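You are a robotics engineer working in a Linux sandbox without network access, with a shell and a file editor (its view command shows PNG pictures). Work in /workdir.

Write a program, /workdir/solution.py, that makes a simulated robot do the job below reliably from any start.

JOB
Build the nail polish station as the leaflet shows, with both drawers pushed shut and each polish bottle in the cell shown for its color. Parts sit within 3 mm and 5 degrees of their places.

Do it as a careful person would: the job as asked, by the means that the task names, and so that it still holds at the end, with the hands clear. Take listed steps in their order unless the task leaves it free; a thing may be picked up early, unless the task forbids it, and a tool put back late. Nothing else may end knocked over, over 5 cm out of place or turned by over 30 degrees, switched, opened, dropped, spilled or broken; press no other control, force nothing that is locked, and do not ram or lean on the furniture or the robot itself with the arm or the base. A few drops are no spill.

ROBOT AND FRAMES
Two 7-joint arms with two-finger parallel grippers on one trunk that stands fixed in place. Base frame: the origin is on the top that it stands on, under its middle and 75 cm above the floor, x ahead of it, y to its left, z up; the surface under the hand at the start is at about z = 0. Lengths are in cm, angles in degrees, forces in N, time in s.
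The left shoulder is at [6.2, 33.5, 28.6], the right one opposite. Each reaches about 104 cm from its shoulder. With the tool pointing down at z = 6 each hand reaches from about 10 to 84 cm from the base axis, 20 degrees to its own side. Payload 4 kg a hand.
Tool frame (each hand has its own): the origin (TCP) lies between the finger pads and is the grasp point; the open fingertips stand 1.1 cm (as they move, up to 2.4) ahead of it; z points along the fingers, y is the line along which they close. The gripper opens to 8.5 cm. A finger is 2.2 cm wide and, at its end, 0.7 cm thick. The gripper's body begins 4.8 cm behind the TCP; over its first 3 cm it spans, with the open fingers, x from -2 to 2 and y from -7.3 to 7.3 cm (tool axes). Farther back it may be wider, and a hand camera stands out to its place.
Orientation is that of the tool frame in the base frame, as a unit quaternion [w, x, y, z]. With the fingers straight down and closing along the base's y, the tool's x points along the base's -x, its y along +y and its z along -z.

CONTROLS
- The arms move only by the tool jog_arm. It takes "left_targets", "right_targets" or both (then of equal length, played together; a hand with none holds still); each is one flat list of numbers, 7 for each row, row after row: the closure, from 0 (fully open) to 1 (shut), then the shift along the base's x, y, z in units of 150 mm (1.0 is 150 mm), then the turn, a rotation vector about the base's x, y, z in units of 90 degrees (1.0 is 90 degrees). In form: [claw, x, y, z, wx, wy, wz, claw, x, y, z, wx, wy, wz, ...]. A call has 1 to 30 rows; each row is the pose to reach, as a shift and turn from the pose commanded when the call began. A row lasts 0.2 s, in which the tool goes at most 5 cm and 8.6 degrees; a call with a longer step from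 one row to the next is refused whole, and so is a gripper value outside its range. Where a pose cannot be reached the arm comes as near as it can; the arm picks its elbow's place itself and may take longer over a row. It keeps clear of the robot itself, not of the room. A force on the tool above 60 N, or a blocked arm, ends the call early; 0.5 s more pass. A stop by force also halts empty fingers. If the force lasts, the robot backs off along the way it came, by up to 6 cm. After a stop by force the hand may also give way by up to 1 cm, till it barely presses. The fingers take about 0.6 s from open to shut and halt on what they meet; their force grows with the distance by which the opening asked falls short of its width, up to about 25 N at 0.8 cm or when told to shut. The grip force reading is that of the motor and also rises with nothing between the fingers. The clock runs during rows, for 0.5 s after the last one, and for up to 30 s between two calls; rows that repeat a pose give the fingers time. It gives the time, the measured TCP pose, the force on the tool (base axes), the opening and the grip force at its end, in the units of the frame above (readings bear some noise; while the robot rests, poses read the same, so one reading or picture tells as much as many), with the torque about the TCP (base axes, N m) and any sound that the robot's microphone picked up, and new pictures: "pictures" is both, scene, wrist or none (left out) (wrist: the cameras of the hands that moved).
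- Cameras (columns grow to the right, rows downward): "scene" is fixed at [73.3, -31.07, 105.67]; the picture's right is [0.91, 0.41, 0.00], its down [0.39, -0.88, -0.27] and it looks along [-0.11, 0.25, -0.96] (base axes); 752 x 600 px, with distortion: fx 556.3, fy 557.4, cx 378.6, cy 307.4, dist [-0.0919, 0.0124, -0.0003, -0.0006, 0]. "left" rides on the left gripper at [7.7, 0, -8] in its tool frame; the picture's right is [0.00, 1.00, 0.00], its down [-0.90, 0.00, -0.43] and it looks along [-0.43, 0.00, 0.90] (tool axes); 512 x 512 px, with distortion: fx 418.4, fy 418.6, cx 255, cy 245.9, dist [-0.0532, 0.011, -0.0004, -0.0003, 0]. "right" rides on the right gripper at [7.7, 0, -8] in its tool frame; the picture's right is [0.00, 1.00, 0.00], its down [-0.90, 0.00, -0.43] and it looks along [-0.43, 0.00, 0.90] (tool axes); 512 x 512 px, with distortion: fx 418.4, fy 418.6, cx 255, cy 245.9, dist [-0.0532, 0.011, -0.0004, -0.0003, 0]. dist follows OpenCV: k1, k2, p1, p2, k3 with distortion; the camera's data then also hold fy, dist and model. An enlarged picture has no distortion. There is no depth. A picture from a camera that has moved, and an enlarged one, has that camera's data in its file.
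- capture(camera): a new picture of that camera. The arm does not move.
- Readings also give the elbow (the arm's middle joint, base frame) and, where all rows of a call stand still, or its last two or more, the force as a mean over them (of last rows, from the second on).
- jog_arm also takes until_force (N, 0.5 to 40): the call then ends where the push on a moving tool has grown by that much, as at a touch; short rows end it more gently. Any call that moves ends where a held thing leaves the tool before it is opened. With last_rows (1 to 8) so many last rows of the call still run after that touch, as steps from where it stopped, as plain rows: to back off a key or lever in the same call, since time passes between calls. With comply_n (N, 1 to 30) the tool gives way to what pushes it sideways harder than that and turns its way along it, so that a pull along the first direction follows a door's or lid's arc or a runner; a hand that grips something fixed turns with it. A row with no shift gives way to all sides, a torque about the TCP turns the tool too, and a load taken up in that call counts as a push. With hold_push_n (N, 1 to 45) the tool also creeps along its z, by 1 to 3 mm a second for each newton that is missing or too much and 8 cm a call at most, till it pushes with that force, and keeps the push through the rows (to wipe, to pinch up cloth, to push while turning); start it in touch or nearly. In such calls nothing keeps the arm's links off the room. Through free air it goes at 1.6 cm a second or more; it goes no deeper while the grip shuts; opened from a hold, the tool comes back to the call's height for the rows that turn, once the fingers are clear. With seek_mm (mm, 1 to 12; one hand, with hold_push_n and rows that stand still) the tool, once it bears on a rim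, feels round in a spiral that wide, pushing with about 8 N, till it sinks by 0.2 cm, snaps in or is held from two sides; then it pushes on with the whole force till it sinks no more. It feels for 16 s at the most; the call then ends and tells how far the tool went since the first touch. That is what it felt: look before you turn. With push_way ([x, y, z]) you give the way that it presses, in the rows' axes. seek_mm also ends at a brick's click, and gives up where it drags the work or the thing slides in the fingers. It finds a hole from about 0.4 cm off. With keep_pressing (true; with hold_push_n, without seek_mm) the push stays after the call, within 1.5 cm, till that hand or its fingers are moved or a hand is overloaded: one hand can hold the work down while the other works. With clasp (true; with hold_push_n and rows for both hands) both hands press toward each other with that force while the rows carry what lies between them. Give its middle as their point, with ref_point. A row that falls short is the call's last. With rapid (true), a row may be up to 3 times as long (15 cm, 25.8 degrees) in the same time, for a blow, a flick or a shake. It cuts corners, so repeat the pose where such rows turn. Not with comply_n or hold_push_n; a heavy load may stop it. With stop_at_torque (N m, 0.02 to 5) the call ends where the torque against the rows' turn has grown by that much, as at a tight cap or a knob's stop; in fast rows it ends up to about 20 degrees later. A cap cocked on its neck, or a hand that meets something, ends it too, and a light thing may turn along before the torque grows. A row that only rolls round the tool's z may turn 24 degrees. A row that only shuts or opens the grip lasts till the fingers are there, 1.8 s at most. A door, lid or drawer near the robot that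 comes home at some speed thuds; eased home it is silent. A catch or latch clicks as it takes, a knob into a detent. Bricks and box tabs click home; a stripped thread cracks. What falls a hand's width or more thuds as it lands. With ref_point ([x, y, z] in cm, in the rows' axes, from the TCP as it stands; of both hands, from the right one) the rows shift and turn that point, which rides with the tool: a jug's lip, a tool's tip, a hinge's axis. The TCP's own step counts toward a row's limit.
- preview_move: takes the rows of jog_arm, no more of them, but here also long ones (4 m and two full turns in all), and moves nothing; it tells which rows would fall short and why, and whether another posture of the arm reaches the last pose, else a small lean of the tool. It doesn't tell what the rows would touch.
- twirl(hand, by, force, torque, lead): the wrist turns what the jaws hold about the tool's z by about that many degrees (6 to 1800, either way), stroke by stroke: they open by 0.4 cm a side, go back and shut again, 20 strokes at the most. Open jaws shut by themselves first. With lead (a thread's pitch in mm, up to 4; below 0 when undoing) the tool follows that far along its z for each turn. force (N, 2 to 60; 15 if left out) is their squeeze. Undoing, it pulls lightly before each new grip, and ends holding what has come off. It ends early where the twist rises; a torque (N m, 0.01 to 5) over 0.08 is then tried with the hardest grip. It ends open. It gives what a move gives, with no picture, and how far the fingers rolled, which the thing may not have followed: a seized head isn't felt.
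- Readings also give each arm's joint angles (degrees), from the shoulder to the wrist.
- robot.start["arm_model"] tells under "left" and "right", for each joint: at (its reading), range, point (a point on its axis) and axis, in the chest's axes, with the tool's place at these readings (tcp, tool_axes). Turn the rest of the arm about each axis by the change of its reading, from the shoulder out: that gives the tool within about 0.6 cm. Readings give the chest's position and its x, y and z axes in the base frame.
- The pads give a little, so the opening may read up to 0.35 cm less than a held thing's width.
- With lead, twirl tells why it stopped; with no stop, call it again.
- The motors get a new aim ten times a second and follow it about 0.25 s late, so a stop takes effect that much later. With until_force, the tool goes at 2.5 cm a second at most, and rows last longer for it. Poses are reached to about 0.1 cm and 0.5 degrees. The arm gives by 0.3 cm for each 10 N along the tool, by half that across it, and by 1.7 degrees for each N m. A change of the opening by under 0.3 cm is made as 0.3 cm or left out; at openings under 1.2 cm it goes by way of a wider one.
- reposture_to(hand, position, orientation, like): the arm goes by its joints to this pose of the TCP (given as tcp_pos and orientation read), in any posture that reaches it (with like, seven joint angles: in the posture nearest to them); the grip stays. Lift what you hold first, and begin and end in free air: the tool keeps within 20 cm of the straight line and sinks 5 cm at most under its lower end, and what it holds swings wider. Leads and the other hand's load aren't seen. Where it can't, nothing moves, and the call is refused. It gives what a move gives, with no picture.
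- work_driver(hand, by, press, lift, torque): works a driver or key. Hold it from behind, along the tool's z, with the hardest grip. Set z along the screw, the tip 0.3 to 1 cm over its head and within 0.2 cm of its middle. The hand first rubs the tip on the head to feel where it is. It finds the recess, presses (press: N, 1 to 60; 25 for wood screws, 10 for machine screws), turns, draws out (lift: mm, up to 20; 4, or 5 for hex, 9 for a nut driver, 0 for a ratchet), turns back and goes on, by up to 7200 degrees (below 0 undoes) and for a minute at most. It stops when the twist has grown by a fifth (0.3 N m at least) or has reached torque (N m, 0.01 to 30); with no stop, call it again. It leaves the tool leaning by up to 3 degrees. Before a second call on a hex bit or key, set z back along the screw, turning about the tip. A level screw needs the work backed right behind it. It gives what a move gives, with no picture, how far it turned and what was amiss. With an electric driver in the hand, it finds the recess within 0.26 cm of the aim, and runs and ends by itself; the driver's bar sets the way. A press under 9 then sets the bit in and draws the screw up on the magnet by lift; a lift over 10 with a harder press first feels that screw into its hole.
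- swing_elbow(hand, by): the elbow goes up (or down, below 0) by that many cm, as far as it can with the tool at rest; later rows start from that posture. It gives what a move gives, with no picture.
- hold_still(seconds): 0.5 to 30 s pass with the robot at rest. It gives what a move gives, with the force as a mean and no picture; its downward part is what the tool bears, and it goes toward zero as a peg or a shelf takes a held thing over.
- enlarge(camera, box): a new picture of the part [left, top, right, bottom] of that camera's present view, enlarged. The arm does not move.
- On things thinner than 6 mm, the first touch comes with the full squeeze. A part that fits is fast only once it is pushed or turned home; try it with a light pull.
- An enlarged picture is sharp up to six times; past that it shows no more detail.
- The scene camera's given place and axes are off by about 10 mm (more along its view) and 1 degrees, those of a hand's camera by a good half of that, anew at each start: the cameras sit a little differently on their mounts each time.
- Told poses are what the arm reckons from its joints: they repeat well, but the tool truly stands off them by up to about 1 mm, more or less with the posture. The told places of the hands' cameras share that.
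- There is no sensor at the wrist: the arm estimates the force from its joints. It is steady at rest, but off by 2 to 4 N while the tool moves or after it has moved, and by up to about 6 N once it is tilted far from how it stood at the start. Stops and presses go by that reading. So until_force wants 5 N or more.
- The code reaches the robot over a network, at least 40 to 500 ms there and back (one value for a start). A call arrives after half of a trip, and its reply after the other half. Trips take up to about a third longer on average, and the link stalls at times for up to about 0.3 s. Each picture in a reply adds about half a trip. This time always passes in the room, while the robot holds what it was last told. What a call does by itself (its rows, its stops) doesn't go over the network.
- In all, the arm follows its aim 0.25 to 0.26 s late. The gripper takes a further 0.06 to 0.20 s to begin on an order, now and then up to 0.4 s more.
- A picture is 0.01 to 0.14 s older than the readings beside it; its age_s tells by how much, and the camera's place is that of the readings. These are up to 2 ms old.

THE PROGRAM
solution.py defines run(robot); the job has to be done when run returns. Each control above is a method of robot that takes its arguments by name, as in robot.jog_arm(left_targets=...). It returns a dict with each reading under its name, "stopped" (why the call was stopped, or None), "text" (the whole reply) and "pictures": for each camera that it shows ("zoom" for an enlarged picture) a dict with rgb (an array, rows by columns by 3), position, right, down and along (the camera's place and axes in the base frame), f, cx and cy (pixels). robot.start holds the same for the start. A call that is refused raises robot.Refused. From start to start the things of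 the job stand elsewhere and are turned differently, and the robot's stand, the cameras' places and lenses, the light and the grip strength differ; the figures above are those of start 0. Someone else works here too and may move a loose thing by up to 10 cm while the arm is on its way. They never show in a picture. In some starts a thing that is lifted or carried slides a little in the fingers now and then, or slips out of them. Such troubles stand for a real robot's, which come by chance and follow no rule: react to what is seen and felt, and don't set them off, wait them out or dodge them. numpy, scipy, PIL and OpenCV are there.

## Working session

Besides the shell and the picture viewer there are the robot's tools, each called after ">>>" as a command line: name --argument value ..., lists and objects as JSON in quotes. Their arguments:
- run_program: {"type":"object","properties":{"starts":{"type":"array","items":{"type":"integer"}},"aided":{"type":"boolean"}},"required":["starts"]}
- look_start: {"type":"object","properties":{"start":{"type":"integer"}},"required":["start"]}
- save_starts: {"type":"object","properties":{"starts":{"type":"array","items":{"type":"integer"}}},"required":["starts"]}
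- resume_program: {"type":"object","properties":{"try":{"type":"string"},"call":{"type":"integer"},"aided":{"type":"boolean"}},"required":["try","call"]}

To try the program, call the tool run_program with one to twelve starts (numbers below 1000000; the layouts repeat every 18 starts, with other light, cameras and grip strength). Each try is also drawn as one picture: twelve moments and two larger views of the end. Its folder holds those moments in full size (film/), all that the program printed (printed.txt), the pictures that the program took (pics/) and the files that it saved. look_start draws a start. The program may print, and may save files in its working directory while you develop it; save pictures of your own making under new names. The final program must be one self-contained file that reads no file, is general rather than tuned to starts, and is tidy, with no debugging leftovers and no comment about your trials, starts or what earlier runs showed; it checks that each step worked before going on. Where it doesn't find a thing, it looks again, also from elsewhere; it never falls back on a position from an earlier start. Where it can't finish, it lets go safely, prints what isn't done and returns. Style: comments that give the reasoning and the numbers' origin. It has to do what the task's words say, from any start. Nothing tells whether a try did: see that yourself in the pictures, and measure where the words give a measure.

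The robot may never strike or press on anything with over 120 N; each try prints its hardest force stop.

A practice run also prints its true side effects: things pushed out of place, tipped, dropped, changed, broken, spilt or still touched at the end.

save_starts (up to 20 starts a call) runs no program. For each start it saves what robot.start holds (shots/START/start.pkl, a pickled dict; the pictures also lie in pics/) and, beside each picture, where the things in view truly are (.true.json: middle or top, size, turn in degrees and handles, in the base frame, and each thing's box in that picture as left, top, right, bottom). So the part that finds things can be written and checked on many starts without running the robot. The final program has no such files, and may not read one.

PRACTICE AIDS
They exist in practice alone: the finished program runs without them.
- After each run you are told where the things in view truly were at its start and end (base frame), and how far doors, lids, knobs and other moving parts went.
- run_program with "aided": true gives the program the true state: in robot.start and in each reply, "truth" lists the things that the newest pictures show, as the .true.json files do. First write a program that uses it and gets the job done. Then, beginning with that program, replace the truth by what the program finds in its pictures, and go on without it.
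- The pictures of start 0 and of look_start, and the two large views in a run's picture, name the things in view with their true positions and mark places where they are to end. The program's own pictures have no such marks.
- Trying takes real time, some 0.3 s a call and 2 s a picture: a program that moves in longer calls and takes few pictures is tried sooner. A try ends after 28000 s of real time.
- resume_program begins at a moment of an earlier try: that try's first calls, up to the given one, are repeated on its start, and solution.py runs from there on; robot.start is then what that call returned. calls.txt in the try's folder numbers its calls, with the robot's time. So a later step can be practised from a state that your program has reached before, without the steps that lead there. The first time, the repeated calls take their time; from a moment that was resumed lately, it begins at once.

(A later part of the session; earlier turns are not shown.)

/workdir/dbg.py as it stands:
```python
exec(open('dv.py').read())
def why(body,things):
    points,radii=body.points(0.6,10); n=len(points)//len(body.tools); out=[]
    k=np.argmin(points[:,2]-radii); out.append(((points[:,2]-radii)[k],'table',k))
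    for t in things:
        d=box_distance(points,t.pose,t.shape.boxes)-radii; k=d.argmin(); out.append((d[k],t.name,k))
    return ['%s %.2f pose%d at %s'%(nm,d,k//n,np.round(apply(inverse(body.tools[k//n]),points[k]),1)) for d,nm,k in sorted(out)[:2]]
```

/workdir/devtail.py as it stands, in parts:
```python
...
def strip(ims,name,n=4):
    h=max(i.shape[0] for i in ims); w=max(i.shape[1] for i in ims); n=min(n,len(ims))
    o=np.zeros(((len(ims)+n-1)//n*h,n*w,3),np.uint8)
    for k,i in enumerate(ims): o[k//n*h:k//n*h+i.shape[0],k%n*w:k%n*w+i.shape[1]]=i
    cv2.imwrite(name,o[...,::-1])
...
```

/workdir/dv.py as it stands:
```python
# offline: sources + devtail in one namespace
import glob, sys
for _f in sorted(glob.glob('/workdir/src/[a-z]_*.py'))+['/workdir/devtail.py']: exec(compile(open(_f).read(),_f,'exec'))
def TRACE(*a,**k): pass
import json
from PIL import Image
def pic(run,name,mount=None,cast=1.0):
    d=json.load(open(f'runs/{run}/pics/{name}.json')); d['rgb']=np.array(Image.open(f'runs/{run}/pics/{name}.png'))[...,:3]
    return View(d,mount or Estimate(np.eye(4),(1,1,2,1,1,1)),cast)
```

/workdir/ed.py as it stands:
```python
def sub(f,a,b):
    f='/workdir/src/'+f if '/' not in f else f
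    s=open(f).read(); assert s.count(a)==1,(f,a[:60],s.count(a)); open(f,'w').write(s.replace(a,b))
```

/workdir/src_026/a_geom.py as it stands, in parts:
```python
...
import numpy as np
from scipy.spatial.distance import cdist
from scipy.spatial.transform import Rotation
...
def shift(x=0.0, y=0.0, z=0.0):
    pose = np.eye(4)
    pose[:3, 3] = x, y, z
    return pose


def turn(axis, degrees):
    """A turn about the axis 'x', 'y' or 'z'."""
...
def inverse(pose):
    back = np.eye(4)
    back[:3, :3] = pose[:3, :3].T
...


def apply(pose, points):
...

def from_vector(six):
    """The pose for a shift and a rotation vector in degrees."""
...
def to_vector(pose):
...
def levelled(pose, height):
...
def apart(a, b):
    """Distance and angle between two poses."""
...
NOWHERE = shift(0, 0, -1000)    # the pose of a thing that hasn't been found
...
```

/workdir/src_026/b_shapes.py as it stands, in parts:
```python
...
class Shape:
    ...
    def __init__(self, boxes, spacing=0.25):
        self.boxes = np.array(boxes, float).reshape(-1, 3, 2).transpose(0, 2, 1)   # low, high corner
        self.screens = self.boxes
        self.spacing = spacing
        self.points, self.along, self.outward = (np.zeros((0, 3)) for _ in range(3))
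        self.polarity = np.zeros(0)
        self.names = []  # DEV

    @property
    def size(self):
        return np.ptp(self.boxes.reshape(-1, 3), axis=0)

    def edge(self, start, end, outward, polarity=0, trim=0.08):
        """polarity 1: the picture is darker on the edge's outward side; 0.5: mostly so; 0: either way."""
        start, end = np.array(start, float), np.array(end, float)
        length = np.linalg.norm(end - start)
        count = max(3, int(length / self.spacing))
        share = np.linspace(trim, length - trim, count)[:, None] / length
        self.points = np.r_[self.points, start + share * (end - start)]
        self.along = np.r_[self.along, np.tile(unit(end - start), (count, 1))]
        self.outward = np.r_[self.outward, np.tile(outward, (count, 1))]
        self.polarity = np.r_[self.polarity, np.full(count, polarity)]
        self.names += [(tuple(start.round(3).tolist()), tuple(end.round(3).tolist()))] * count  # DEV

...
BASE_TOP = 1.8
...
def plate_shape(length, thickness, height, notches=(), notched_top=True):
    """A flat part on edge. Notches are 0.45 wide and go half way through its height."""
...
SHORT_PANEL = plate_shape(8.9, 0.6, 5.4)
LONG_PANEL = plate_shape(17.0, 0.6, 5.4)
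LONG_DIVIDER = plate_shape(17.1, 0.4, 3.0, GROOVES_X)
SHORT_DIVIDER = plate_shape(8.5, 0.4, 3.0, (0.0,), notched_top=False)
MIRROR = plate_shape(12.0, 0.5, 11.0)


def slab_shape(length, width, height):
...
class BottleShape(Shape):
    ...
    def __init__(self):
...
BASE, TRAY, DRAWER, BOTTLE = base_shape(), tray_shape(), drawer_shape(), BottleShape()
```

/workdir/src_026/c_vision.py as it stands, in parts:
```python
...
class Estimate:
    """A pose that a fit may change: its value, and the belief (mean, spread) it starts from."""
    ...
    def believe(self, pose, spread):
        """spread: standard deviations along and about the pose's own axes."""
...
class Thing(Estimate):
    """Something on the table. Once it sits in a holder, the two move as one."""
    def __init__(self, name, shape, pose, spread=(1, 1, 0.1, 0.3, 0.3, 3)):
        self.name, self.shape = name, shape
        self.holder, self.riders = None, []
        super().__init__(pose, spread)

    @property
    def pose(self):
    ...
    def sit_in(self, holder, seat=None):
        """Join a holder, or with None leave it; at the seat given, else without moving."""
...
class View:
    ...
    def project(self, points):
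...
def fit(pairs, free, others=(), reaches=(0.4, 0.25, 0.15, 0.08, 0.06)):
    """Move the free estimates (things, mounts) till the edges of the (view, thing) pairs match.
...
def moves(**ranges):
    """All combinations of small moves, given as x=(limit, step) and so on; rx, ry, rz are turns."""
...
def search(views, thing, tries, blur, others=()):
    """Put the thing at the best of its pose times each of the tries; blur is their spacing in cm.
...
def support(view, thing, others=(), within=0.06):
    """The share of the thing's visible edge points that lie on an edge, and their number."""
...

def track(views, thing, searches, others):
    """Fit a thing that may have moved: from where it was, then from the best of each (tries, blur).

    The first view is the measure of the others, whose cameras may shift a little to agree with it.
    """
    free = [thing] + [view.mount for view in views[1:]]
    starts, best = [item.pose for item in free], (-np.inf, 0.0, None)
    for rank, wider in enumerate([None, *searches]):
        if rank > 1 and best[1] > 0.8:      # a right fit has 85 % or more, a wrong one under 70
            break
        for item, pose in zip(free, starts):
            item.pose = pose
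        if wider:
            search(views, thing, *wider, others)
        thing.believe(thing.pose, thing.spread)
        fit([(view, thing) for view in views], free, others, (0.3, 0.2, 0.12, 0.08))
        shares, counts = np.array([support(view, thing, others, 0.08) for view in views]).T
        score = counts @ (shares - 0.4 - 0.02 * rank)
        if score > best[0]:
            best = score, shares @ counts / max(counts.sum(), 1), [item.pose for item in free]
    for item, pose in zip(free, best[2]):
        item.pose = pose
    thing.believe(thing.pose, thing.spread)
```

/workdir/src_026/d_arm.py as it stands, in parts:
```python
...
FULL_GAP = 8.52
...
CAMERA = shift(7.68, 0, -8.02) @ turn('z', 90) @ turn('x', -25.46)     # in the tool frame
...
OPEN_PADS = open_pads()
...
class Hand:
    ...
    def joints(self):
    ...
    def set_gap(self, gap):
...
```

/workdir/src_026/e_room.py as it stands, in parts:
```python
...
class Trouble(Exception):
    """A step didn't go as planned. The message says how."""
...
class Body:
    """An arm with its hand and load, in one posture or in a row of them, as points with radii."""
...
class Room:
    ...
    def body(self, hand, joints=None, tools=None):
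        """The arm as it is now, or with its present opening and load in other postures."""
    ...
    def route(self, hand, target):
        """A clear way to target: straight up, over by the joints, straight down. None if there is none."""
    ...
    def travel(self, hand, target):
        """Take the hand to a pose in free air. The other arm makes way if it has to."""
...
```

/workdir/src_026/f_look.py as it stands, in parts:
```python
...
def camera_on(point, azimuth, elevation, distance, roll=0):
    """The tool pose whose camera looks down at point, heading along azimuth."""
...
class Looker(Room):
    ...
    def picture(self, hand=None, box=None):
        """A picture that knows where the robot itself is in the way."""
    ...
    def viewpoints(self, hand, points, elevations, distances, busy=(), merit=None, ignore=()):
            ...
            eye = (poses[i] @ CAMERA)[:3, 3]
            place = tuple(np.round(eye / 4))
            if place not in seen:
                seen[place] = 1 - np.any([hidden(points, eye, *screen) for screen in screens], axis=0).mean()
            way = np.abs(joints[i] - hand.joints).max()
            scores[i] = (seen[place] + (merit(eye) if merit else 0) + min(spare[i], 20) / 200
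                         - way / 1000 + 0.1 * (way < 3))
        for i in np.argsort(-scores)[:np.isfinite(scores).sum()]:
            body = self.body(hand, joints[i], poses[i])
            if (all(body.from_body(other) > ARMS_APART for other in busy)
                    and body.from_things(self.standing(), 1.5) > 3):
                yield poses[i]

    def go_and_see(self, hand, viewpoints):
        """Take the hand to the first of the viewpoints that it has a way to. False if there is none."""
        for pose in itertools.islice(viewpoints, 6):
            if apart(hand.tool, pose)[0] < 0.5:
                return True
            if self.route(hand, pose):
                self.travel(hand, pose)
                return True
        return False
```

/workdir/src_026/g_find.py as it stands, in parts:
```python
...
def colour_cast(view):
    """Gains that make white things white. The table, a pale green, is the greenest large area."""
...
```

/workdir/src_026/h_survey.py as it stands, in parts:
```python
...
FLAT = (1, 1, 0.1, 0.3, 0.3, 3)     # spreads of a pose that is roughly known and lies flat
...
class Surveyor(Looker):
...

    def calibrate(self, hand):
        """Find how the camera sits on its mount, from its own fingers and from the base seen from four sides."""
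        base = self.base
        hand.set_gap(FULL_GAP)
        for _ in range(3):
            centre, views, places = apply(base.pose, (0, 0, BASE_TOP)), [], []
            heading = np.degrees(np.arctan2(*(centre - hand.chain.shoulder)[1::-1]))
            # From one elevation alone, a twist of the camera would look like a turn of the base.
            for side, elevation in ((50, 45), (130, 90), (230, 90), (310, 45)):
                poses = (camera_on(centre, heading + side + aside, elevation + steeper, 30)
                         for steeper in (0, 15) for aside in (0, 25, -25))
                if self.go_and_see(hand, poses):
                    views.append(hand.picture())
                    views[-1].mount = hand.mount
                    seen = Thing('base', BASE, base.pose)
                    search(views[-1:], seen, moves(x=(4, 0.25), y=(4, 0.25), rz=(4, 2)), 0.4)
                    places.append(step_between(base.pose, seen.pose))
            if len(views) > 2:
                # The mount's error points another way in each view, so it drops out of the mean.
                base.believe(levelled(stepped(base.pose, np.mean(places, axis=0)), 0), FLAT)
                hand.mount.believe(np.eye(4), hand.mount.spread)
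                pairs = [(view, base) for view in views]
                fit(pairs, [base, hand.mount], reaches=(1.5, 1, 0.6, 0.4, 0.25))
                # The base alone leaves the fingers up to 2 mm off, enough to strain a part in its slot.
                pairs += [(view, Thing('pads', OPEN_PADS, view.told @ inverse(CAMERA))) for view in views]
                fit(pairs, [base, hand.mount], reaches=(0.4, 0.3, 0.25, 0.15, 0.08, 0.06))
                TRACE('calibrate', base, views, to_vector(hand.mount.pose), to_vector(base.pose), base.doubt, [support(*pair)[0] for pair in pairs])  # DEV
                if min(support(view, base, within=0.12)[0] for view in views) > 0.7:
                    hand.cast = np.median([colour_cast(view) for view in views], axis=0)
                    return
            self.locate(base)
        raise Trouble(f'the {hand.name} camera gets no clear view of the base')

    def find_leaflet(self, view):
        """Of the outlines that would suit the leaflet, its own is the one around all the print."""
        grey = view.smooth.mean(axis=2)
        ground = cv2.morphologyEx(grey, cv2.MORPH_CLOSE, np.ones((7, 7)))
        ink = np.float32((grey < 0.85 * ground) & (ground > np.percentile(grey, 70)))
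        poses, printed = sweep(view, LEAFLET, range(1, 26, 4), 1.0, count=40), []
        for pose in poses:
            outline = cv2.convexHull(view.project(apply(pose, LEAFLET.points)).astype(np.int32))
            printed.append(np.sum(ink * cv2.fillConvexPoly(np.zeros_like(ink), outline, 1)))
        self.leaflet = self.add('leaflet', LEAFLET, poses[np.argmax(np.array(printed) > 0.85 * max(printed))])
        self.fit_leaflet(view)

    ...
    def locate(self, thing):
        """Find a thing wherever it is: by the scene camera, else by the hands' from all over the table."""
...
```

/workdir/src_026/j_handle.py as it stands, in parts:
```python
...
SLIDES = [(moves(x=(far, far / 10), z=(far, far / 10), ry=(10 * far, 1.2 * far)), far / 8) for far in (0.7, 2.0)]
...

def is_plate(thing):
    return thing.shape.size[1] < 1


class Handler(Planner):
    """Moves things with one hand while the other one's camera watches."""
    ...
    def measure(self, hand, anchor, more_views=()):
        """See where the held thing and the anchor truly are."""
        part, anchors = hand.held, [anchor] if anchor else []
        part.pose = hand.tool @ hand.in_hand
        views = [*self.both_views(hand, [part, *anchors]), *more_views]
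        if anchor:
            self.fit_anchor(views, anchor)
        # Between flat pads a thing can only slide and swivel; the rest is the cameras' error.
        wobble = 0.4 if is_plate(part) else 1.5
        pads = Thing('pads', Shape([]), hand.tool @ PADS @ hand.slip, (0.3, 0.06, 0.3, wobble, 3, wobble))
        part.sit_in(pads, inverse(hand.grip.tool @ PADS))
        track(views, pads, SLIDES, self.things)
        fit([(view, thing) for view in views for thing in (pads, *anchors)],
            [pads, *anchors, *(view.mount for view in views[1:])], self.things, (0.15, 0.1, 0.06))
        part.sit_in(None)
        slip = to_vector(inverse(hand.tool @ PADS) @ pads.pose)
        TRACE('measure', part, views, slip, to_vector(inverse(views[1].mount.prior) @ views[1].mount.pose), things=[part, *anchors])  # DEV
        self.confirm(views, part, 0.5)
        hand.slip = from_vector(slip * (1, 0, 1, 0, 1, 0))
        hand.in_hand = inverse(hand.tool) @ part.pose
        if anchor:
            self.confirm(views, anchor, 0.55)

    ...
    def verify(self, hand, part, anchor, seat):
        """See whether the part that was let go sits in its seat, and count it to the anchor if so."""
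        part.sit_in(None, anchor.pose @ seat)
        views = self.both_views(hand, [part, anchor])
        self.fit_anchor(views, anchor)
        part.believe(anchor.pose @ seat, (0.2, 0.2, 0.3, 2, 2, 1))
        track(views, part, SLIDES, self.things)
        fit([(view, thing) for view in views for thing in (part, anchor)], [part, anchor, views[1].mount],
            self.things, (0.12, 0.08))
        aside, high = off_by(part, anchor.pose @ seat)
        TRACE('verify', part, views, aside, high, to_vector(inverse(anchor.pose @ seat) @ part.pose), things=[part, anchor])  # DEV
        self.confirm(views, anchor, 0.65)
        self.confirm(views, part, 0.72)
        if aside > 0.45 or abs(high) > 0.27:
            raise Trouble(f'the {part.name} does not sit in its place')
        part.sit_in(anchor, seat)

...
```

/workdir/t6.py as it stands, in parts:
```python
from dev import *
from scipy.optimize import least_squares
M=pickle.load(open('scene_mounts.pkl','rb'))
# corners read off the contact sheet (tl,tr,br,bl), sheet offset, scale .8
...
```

>>> run_program --starts '[0]'

```text
start 0: the program ran to its end; ended at 80 s after 37 calls; force stops 0; side effects: none; picture: runs/028_start0/film.png
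truly, at the start (base frame, cm): station base middle [51.5, -2.4, 0.9], turned -82.0 degrees; short panel middle [51.8, -43.0, 3.1], turned 90.0 degrees; short panel middle [51.8, -35.0, 3.1], turned 90.0 degrees; short panel middle [51.8, -27.0, 3.1], turned 90.0 degrees; long panel middle [43.5, -33.0, 3.1], turned 90.0 degrees; bamboo tray middle [38.2, 23.0, 2.8], turned 90.0 degrees; small drawer middle [51.7, 17.0, 2.7], turned 90.0 degrees; small drawer middle [53.0, 36.7, 2.6], turned 6.0 degrees; long divider middle [39.5, -33.0, 1.9], turned 90.0 degrees; short divider middle [51.8, -39.0, 1.9], turned 90.0 degrees; short divider middle [51.8, -31.0, 1.9], turned 90.0 degrees; short divider middle [51.8, -23.0, 1.9], turned 90.0 degrees; polish bottle middle [61.1, -27.3, 4.8], turned -125.0 degrees; polish bottle middle [61.5, 32.0, 4.4], turned 90.0 degrees; polish bottle middle [61.5, 20.0, 4.4], turned 90.0 degrees; polish bottle middle [52.8, -49.7, 3.6], turned -80.0 degrees
truly, at the end (base frame, cm): station base middle [51.5, -2.4, 0.9], turned -82.0 degrees; short panel middle [51.8, -43.0, 3.1], turned 90.0 degrees; short panel middle [51.8, -35.0, 3.1], turned 90.0 degrees; short panel middle [51.8, -27.0, 3.1], turned 90.0 degrees; long panel middle [43.5, -33.0, 3.1], turned 90.0 degrees; bamboo tray middle [38.2, 23.0, 2.8], turned 90.0 degrees; small drawer middle [51.7, 17.0, 2.7], turned 90.0 degrees; small drawer middle [53.0, 36.7, 2.6], turned 6.0 degrees; long divider middle [39.5, -33.0, 1.9], turned 90.0 degrees; short divider middle [51.8, -39.0, 1.9], turned 90.0 degrees; short divider middle [51.8, -31.0, 1.9], turned 90.0 degrees; short divider middle [51.8, -23.0, 1.9], turned 90.0 degrees; polish bottle middle [61.1, -27.3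, 4.8], turned -125.0 degrees; polish bottle middle [61.5, 32.0, 4.4], turned 90.0 degrees; polish bottle middle [61.5, 20.0, 4.4], turned 90.0 degrees; polish bottle middle [52.8, -49.7, 3.6], turned -80.0 degrees
0 model dist 3.31 0 180 [0.41 0.65 -0.65] [-0.41 -0.65 -0.65]
None None
None [0.05 0.04 0 0.22 0.1 -0.03]
None [0.02 0.03 -0 0.19 -0.05 -0.09] [-0.3 -1.5 3.6] [0.01 0.05 -0.01 0.07 0.11 -0.01]
None None
1 model dist 1.04 0 180 [0 0.71 -0.71] [-0 -0.71 -0.71]
None None
None [0.07 0.01 0.08 0.14 -0.09 0.08]
None [-0.03 0.01 0.03 0.14 -0.04 0.18] [-0.1 -1.2 2.1] [0.03 -0.01 -0.02 -0.08 0.16 -0.11]
None None
2 model dist 1.56 0 180 [0.41 0.65 -0.65] [-0.41 -0.65 -0.65]
None None
None [0 -0.02 0.03 0.06 0.1 -0.02]
None [-0.01 0 0.01 0.06 0.1 -0.02] [-0.8 -2.1 3.2] [0.02 -0.02 0.02 -0.07 -0.24 0.07]
None None
```

```bash
cd /workdir
cat > t16.py <<'E'
exec(open('dbg.py').read())
ims=[]
for run in ('026_start2','026_start4','026_start6','026_start8','026_start1','026_start5'):
    f=sorted(glob.glob(f'runs/{run}/pics/*_scene.png'))[1 if run!='026_start2' else -1]
    v=pic(run,os.path.basename(f)[:-4]); c=colour_cast(v)
    logs=np.log(v.smooth+4); green=logs[...,1]-(logs[...,0]+logs[...,2])/2; table=np.median(v.smooth[green>np.percentile(green,85)],axis=0)
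    r,g,b=cv2.split(np.float32(v.smooth*c/table[1])); print(table,c)
    warm=(r>1.03*g)&(g>b*0.99)&(g>0.55*r); br=g>0.62
    o=np.zeros(v.rgb.shape,np.uint8); o[warm]=90; o[warm&br]=255
    ims+= [v.rgb[100:560,40:700],o[100:560,40:700]]
strip(ims,'v/a.jpg',4); im=cv2.imread('v/a.jpg'); cv2.imwrite('v/a.jpg',cv2.resize(im,None,fx=.72,fy=.72,interpolation=cv2.INTER_AREA))
E
python t16.py
```

```text
[152.13 143.99 113.28] [0.93 1 1.18]
[139.26 132.56 106.79] [0.93 1 1.15]
[160.77 149.62 123.84] [0.91 1 1.12]
[157.49 142.57 114.28] [0.89 1 1.16]
[133.48 131.8 114.19] [0.97 1 1.07]
[143.93 147.08 123.38] [1 1 1.11]
```

View /workdir/v/a.jpg

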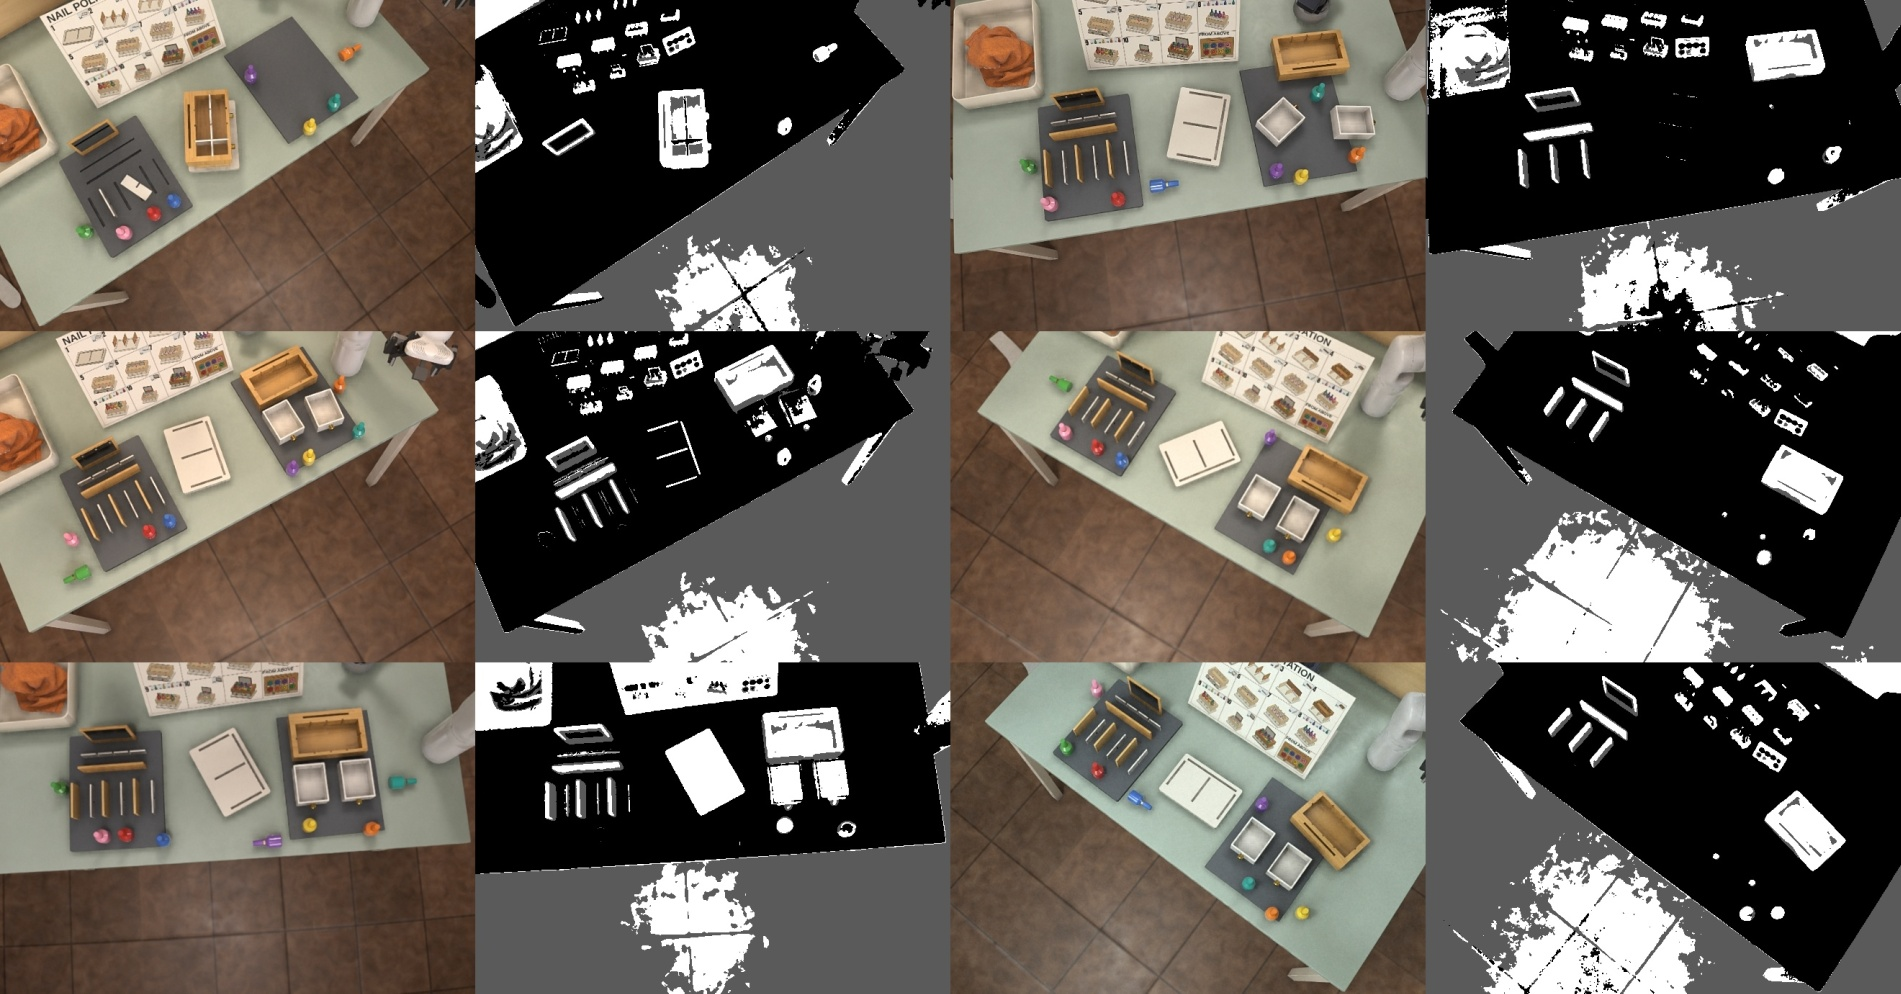

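```bash
cd /workdir && cat ed.py && cat > e3.py <<'E'
exec(open('ed.py').read())
# --- vision: joint tracking, lost things
sub('src/a_geom.py','from scipy.spatial.distance','from scipy.optimize import least_squares\nfrom scipy.spatial.distance')
sub('src/c_vision.py','''        self.holder, self.riders = None, []
        super().__init__(pose, spread)
''','''        self.holder, self.riders = None, []
        self.last = pose        # where it was when it got lost
        super().__init__(pose, spread)
''')
sub('src/c_vision.py','''    @property
    def middle(self):
        return apply(self.pose, (self.shape.boxes[:, 0].min(axis=0) + self.shape.boxes[:, 1].max(axis=0)) / 2)
''','''    def lose(self):
        self.sit_in(None)
        self.last, self.pose = self.pose, NOWHERE

    @property
    def lost(self):
        return np.array_equal(self.pose, NOWHERE)

    @property
    def middle(self):
        return apply(self.pose, self.shape.middle)
''')
sub('src/b_shapes.py','''    def edge(self, start''','''    @property
    def middle(self):
        return self.boxes[:, 0].min(axis=0) + self.size / 2

    def edge(self, start''')
sub('src/b_shapes.py','''MIRROR = plate_shape(12.0, 0.5, 11.0)
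''','''MIRROR = plate_shape(12.0, 0.5, 11.0)
PLATES = (SHORT_PANEL, LONG_PANEL, LONG_DIVIDER, SHORT_DIVIDER, MIRROR)
''')
sub('src/c_vision.py','''def track(views, thing, searches, others):
    """Fit a thing that may have moved: from where it was, then from the best of each (tries, blur).

    The first view is the measure of the others, whose cameras may shift a little to agree with it.
    """
    free = [thing] + [view.mount for view in views[1:]]
''','''def track(views, thing, searches, others, beside=()):
    """Fit a thing that may have moved: from where it was, then from the best of each (tries, blur).

    The first view is the measure of the others, whose cameras may shift a little to agree with it.
    The things beside it have been fitted already, and are kept in step with those cameras.
    """
    pairs = list(itertools.product(views, (thing, *beside)))
    free = [thing, *beside] + [view.mount for view in views[1:]]
''')
sub('src/c_vision.py',"fit([(view, thing) for view in views], free, others, (0.3, 0.2, 0.12, 0.08))","fit(pairs, free, others, (0.3, 0.2, 0.12, 0.08, 0.06))")
sub('src/c_vision.py','''        item.pose = pose
    thing.believe(thing.pose, thing.spread)

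''','''        item.pose = pose
    thing.believe(thing.pose, thing.spread)
    return best[1]

''') if False else None
s=open('src/c_vision.py').read().rstrip('\n')+'\n    return best[1]\n\n\n'; open('src/c_vision.py','w').write(s)
sub('src/j_handle.py','''        track(views, pads, SLIDES, self.things)
        fit([(view, thing) for view in views for thing in (pads, *anchors)],
            [pads, *anchors, *(view.mount for view in views[1:])], self.things, (0.15, 0.1, 0.06))
''','''        track(views, pads, SLIDES, self.things, anchors)
''')
sub('src/j_handle.py','''        track(views, part, SLIDES, self.things)
        fit([(view, thing) for view in views for thing in (part, anchor)], [part, anchor, views[1].mount],
            self.things, (0.12, 0.08))
''','''        track(views, part, SLIDES, self.things, [anchor])
''')
sub('src/j_handle.py','''def is_plate(thing):
    return thing.shape.size[1] < 1


''','')
import re
s=open('src/j_handle.py').read(); s=s.replace('is_plate(thing)','thing.shape in PLATES').replace('is_plate(part)','part.shape in PLATES'); open('src/j_handle.py','w').write(s)

# --- calibration from one fit per view
a=open('src/h_survey.py').read(); i=a.index('    def calibrate'); j=a.index('    def find_leaflet')
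a=a[:i]+'''    def calibrate(self, hand):
        """Find how the camera sits on its mount, from its own fingers and from the base seen from four sides."""
        hand.set_gap(FULL_GAP)
        for _ in range(3):
            centre, views = apply(self.base.pose, (0, 0, BASE_TOP)), []
            heading = np.degrees(np.arctan2(*(centre - hand.chain.shoulder)[1::-1]))
            # From one elevation alone, a twist of the camera would look like a turn of the base.
            for side, elevation in ((50, 45), (130, 90), (230, 90), (310, 45)):
                poses = (camera_on(centre, heading + side + aside, elevation + steeper, 30)
                         for steeper in (0, 15) for aside in (0, 25, -25))
                if self.go_and_see(hand, poses):
                    views.append(hand.picture())
            if self.fit_mount(hand, views):
                hand.cast = np.median([colour_cast(view) for view in views], axis=0)
                return
            self.locate(self.base)
        raise Trouble(f'the {hand.name} camera gets no clear view of the base')

    def fit_mount(self, hand, views):
        """Fit the base in each view alone, then find the one mount and base that explain them all."""
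        base, start, shown = self.base, levelled(self.base.pose, 0), {}
        for view in views:
            view.mount = hand.mount
            seen = Thing('base', BASE, start, (2, 2, 2, 2, 2, 3))
            search([view], seen, moves(x=(4, 0.25), y=(4, 0.25), rz=(4, 2)), 0.4)
            fit([(view, seen)], [seen], reaches=(0.8, 0.6, 0.4, 0.25, 0.15, 0.08))
            if support(view, seen)[0] > 0.75:
                shown[view] = view.project(seen.corners)
        if len(shown) < 3:
            return False

        def misses(change):
            base.pose, hand.mount.pose = start @ from_vector(change[:6]), from_vector(change[6:])
            pixels = [view.project(base.corners) - corners for view, corners in shown.items()]
            return np.r_[np.ravel(pixels) / 3, change / np.r_[FLAT, hand.mount.spread]]

        misses(least_squares(misses, np.zeros(12)).x)
        base.believe(levelled(base.pose, 0), FLAT)
        # The base alone leaves the fingers up to 2 mm off, enough to strain a part in its slot.
        pairs = [(view, thing) for view in shown for thing in (base, Thing('pads', OPEN_PADS, view.told @ inverse(CAMERA)))]
        fit(pairs, [base, hand.mount], reaches=(0.4, 0.3, 0.25, 0.15, 0.08, 0.06))
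        TRACE('calibrate', base, views, to_vector(hand.mount.pose), to_vector(base.pose), [support(*pair)[0] for pair in pairs])  # DEV
        return np.mean([support(view, thing, within=0.12)[0] for view, thing in pairs]) > 0.8

'''+a[j:]
open('src/h_survey.py','w').write(a)
sub('src/f_look.py','''            if apart(hand.tool, pose)[0] < 0.5:
                return True
            if self.route(hand, pose):
                self.travel(hand, pose)
                return True
''','''            if apart(hand.tool, pose)[0] > 0.5:
                if not self.route(hand, pose):
                    continue
                self.travel(hand, pose)
            if hand.closure and not hand.held:      # open fingers hide less
                hand.set_gap(FULL_GAP)
            return True
''')
sub('src/f_look.py','''            body = self.body(hand, joints[i], poses[i])
''','''            body = self.body(hand, joints[i], poses[i]) if hand.held else Body(hand, joints[i], poses[i], FULL_GAP)
''')
E
python e3.py && cat > t17.py <<'E'
exec(open('dbg.py').read())
def TRACE(tag,t,v,*a,**k): print(*[np.round(x,2) for x in a])
class H: pass
for s in range(1,9):
    run=f'026_start{s}'; tr=[l for l in open(f'runs/{run}/trace.txt') if 'calibrate' in l]
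    import re
    for side,l in zip(('left','right'),tr[:2] if s!=5 else tr[:1]):
        fs=sorted(glob.glob(f'runs/{run}/pics/*_{side}.png')); fs=[f for f in fs if not os.path.basename(f).startswith('000')][:4]
        vec=np.array(re.findall(r'\[([^\]]*)\]',l)[1].split(),float)
        j=object.__new__(Surveyor); j.base=Thing('base',BASE,shift(vec[0]+1.5,vec[1]-1)@turn('z',vec[5]+1)); h=H(); h.mount=Estimate(np.eye(4),[.6]*6)
        print(s,side,end=' '); print('' if j.fit_mount(h,[pic(run,os.path.basename(f)[:-4]) for f in fs]) else 'BAD',end='')
E
python t17.py
```

```text
def sub(f,a,b):
    f='/workdir/src/'+f if '/' not in f else f
    s=open(f).read(); assert s.count(a)==1,(f,a[:60],s.count(a)); open(f,'w').write(s.replace(a,b))
1 left [0.04 -0.37 -1.15 0.06 0.28 0.83] [48.72 -4.68 0.07 0.17 0.08 70.3] [0.93 0.92 0.93 0.92 0.91 0.93 0.96 0.94]
1 right [0.12 -0.49 -0.9 0.01 0.48 -0.04] [48.82 -4.82 -0.08 0.02 0.08 70.75] [1 0.96 0.97 0.97 1 0.96 1 0.97]
2 left [-0.51 -0.32 0.4 0 0.74 -0.39] [54.4 -3.36 0.04 -0.2 -0.27 -164.03] [1 0.95 1 0.95 1 0.95 0.98 0.93]
2 right [-0.3 -0.14 0.32 -0.05 -0.48 0.9] [54.26 -3.17 -0.01 -0.13 0.25 -165.11] [0.98 0.98 1 1 1 1 1 1]
3 left [0.17 -0.01 -0.1 0.02 -0.05 -0.09] [56.17 2.71 0.05 -0.2 0.14 -70.41] [1 0.93 1 0.94 1 0.94 1 0.95]
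3 right [-0.26 0.16 0.58 0.92 0.1 -0.04] [56.24 2.61 -0.04 -0.15 -0.01 -70.6] [1 0.87 1 0.98 0.99 0.99 1 0.99]
4 left BAD4 right [0.1 -0.01 -0.14 -0.06 0.48 -0.23] [48.78 -5.01 -0.09 -0.03 -0 25.7] [0.95 0.97 1 1 1 1 1 1]
5 left [-0 -0.46 -1.42 0.31 1.09 -0.02] [47.66 -3.43 0.06 0.11 0.14 91.42] [1 0.92 1 0.92 0.99 0.92 1 0.92]
6 left [0.21 0.14 0.44 0.06 0.9 -0.49] [46.41 -1.24 -0.05 -0.38 0.38 35.8] [0.98 0.98 0.93 1 1 1 0.64 1]
6 right [0.44 -0.33 0.21 0.01 0.4 0.11] [46.55 -1.21 0.01 -0 0.04 35.18] [0.99 0.88 1 0.95 1 0.88 1 0.95]
7 left [0.2 0.08 0.65 0.12 1.14 -0.48] [57.85 -0.57 0.05 -0.1 -0.24 -151.74] [1 1 0.98 1 1 0.97 0.87 0.98]
7 right [0.07 -0.25 -1.26 -0.27 -0.07 -0.83] [57.78 -0.43 -0.03 -0.15 -0.1 -151.8] [0.89 0.92 1 0.92 1 0.92 1 0.92]
8 left [0.15 0.01 -0.01 -0.06 0.19 0.45] [47.44 -4.53 0.06 -0.03 0.12 -36.47] [1 0.95 0.98 0.95 1 0.95 1 0.95]
8 right [-0.09 -0.29 0.87 0.62 -0.26 0.1] [47.31 -4.45 -0.03 -0.12 0.18 -36.83] [0.98 0.97 1 1 0.99 1]
```

```bash
cd /workdir && python - <<'E'
exec(open('ed.py').read())
sub('h_survey.py','''            search([view], seen, moves(x=(4, 0.25), y=(4, 0.25), rz=(4, 2)), 0.4)
            fit([(view, seen)], [seen], reaches=(0.8, 0.6, 0.4, 0.25, 0.15, 0.08))
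''','''            search([view], seen, moves(x=(4.5, 0.3), y=(4.5, 0.3), z=(2, 0.5), rz=(4, 2)), 0.4)
            fit([(view, seen)], [seen], reaches=(0.4, 0.4, 0.25, 0.15, 0.08))
            TRACE('seen', seen, [], support(view, seen)[0])  # DEV
''')
E
sed -i "s/def TRACE(tag,t,v,\*a,\*\*k): print(\*\[np.round(x,2) for x in a\])/def TRACE(tag,t,v,*a,**k): print(np.round(a[0],2),end=' ' if tag=='seen' else '\\\\n')/" t17.py; time python t17.py
```

```text
1 left 0.99 0.91 0.91 0.97 [0.04 -0.37 -1.15 0.06 0.27 0.83]
1 right 1.0 0.98 1.0 1.0 [0.12 -0.49 -0.9 0.01 0.48 -0.04]
2 left 1.0 1.0 1.0 1.0 [-0.51 -0.32 0.4 0 0.74 -0.39]
2 right 0.98 1.0 1.0 1.0 [-0.3 -0.14 0.32 -0.05 -0.47 0.9]
3 left 1.0 1.0 1.0 1.0 [0.17 -0.01 -0.1 0.02 -0.05 -0.09]
3 right 1.0 1.0 0.99 1.0 [-0.26 0.16 0.58 0.92 0.1 -0.04]
4 left 1.0 0.96 1.0 1.0 [-0.28 0.76 -1.34 -0.44 0.49 -0.02]
4 right 1.0 1.0 1.0 1.0 [0.1 -0.01 -0.14 -0.06 0.48 -0.23]
5 left 1.0 0.99 0.98 1.0 [-0 -0.46 -1.42 0.31 1.09 -0.02]
6 left 1.0 1.0 1.0 1.0 [0.21 0.14 0.44 0.06 0.9 -0.49]
6 right 1.0 1.0 1.0 1.0 [0.44 -0.33 0.21 0.01 0.4 0.11]
7 left 1.0 0.99 1.0 1.0 [0.2 0.08 0.65 0.12 1.14 -0.48]
7 right 0.99 1.0 1.0 1.0 [0.07 -0.25 -1.26 -0.27 -0.07 -0.83]
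8 left 1.0 0.98 1.0 1.0 [0.15 0.01 -0.01 -0.06 0.19 0.45]
8 right 0.99 1.0 0.99 1.0 [-0.1 -0.29 0.87 0.62 -0.24 0.07]
real	1m11.810s
user	1m1.813s
sys	0m12.808s
```

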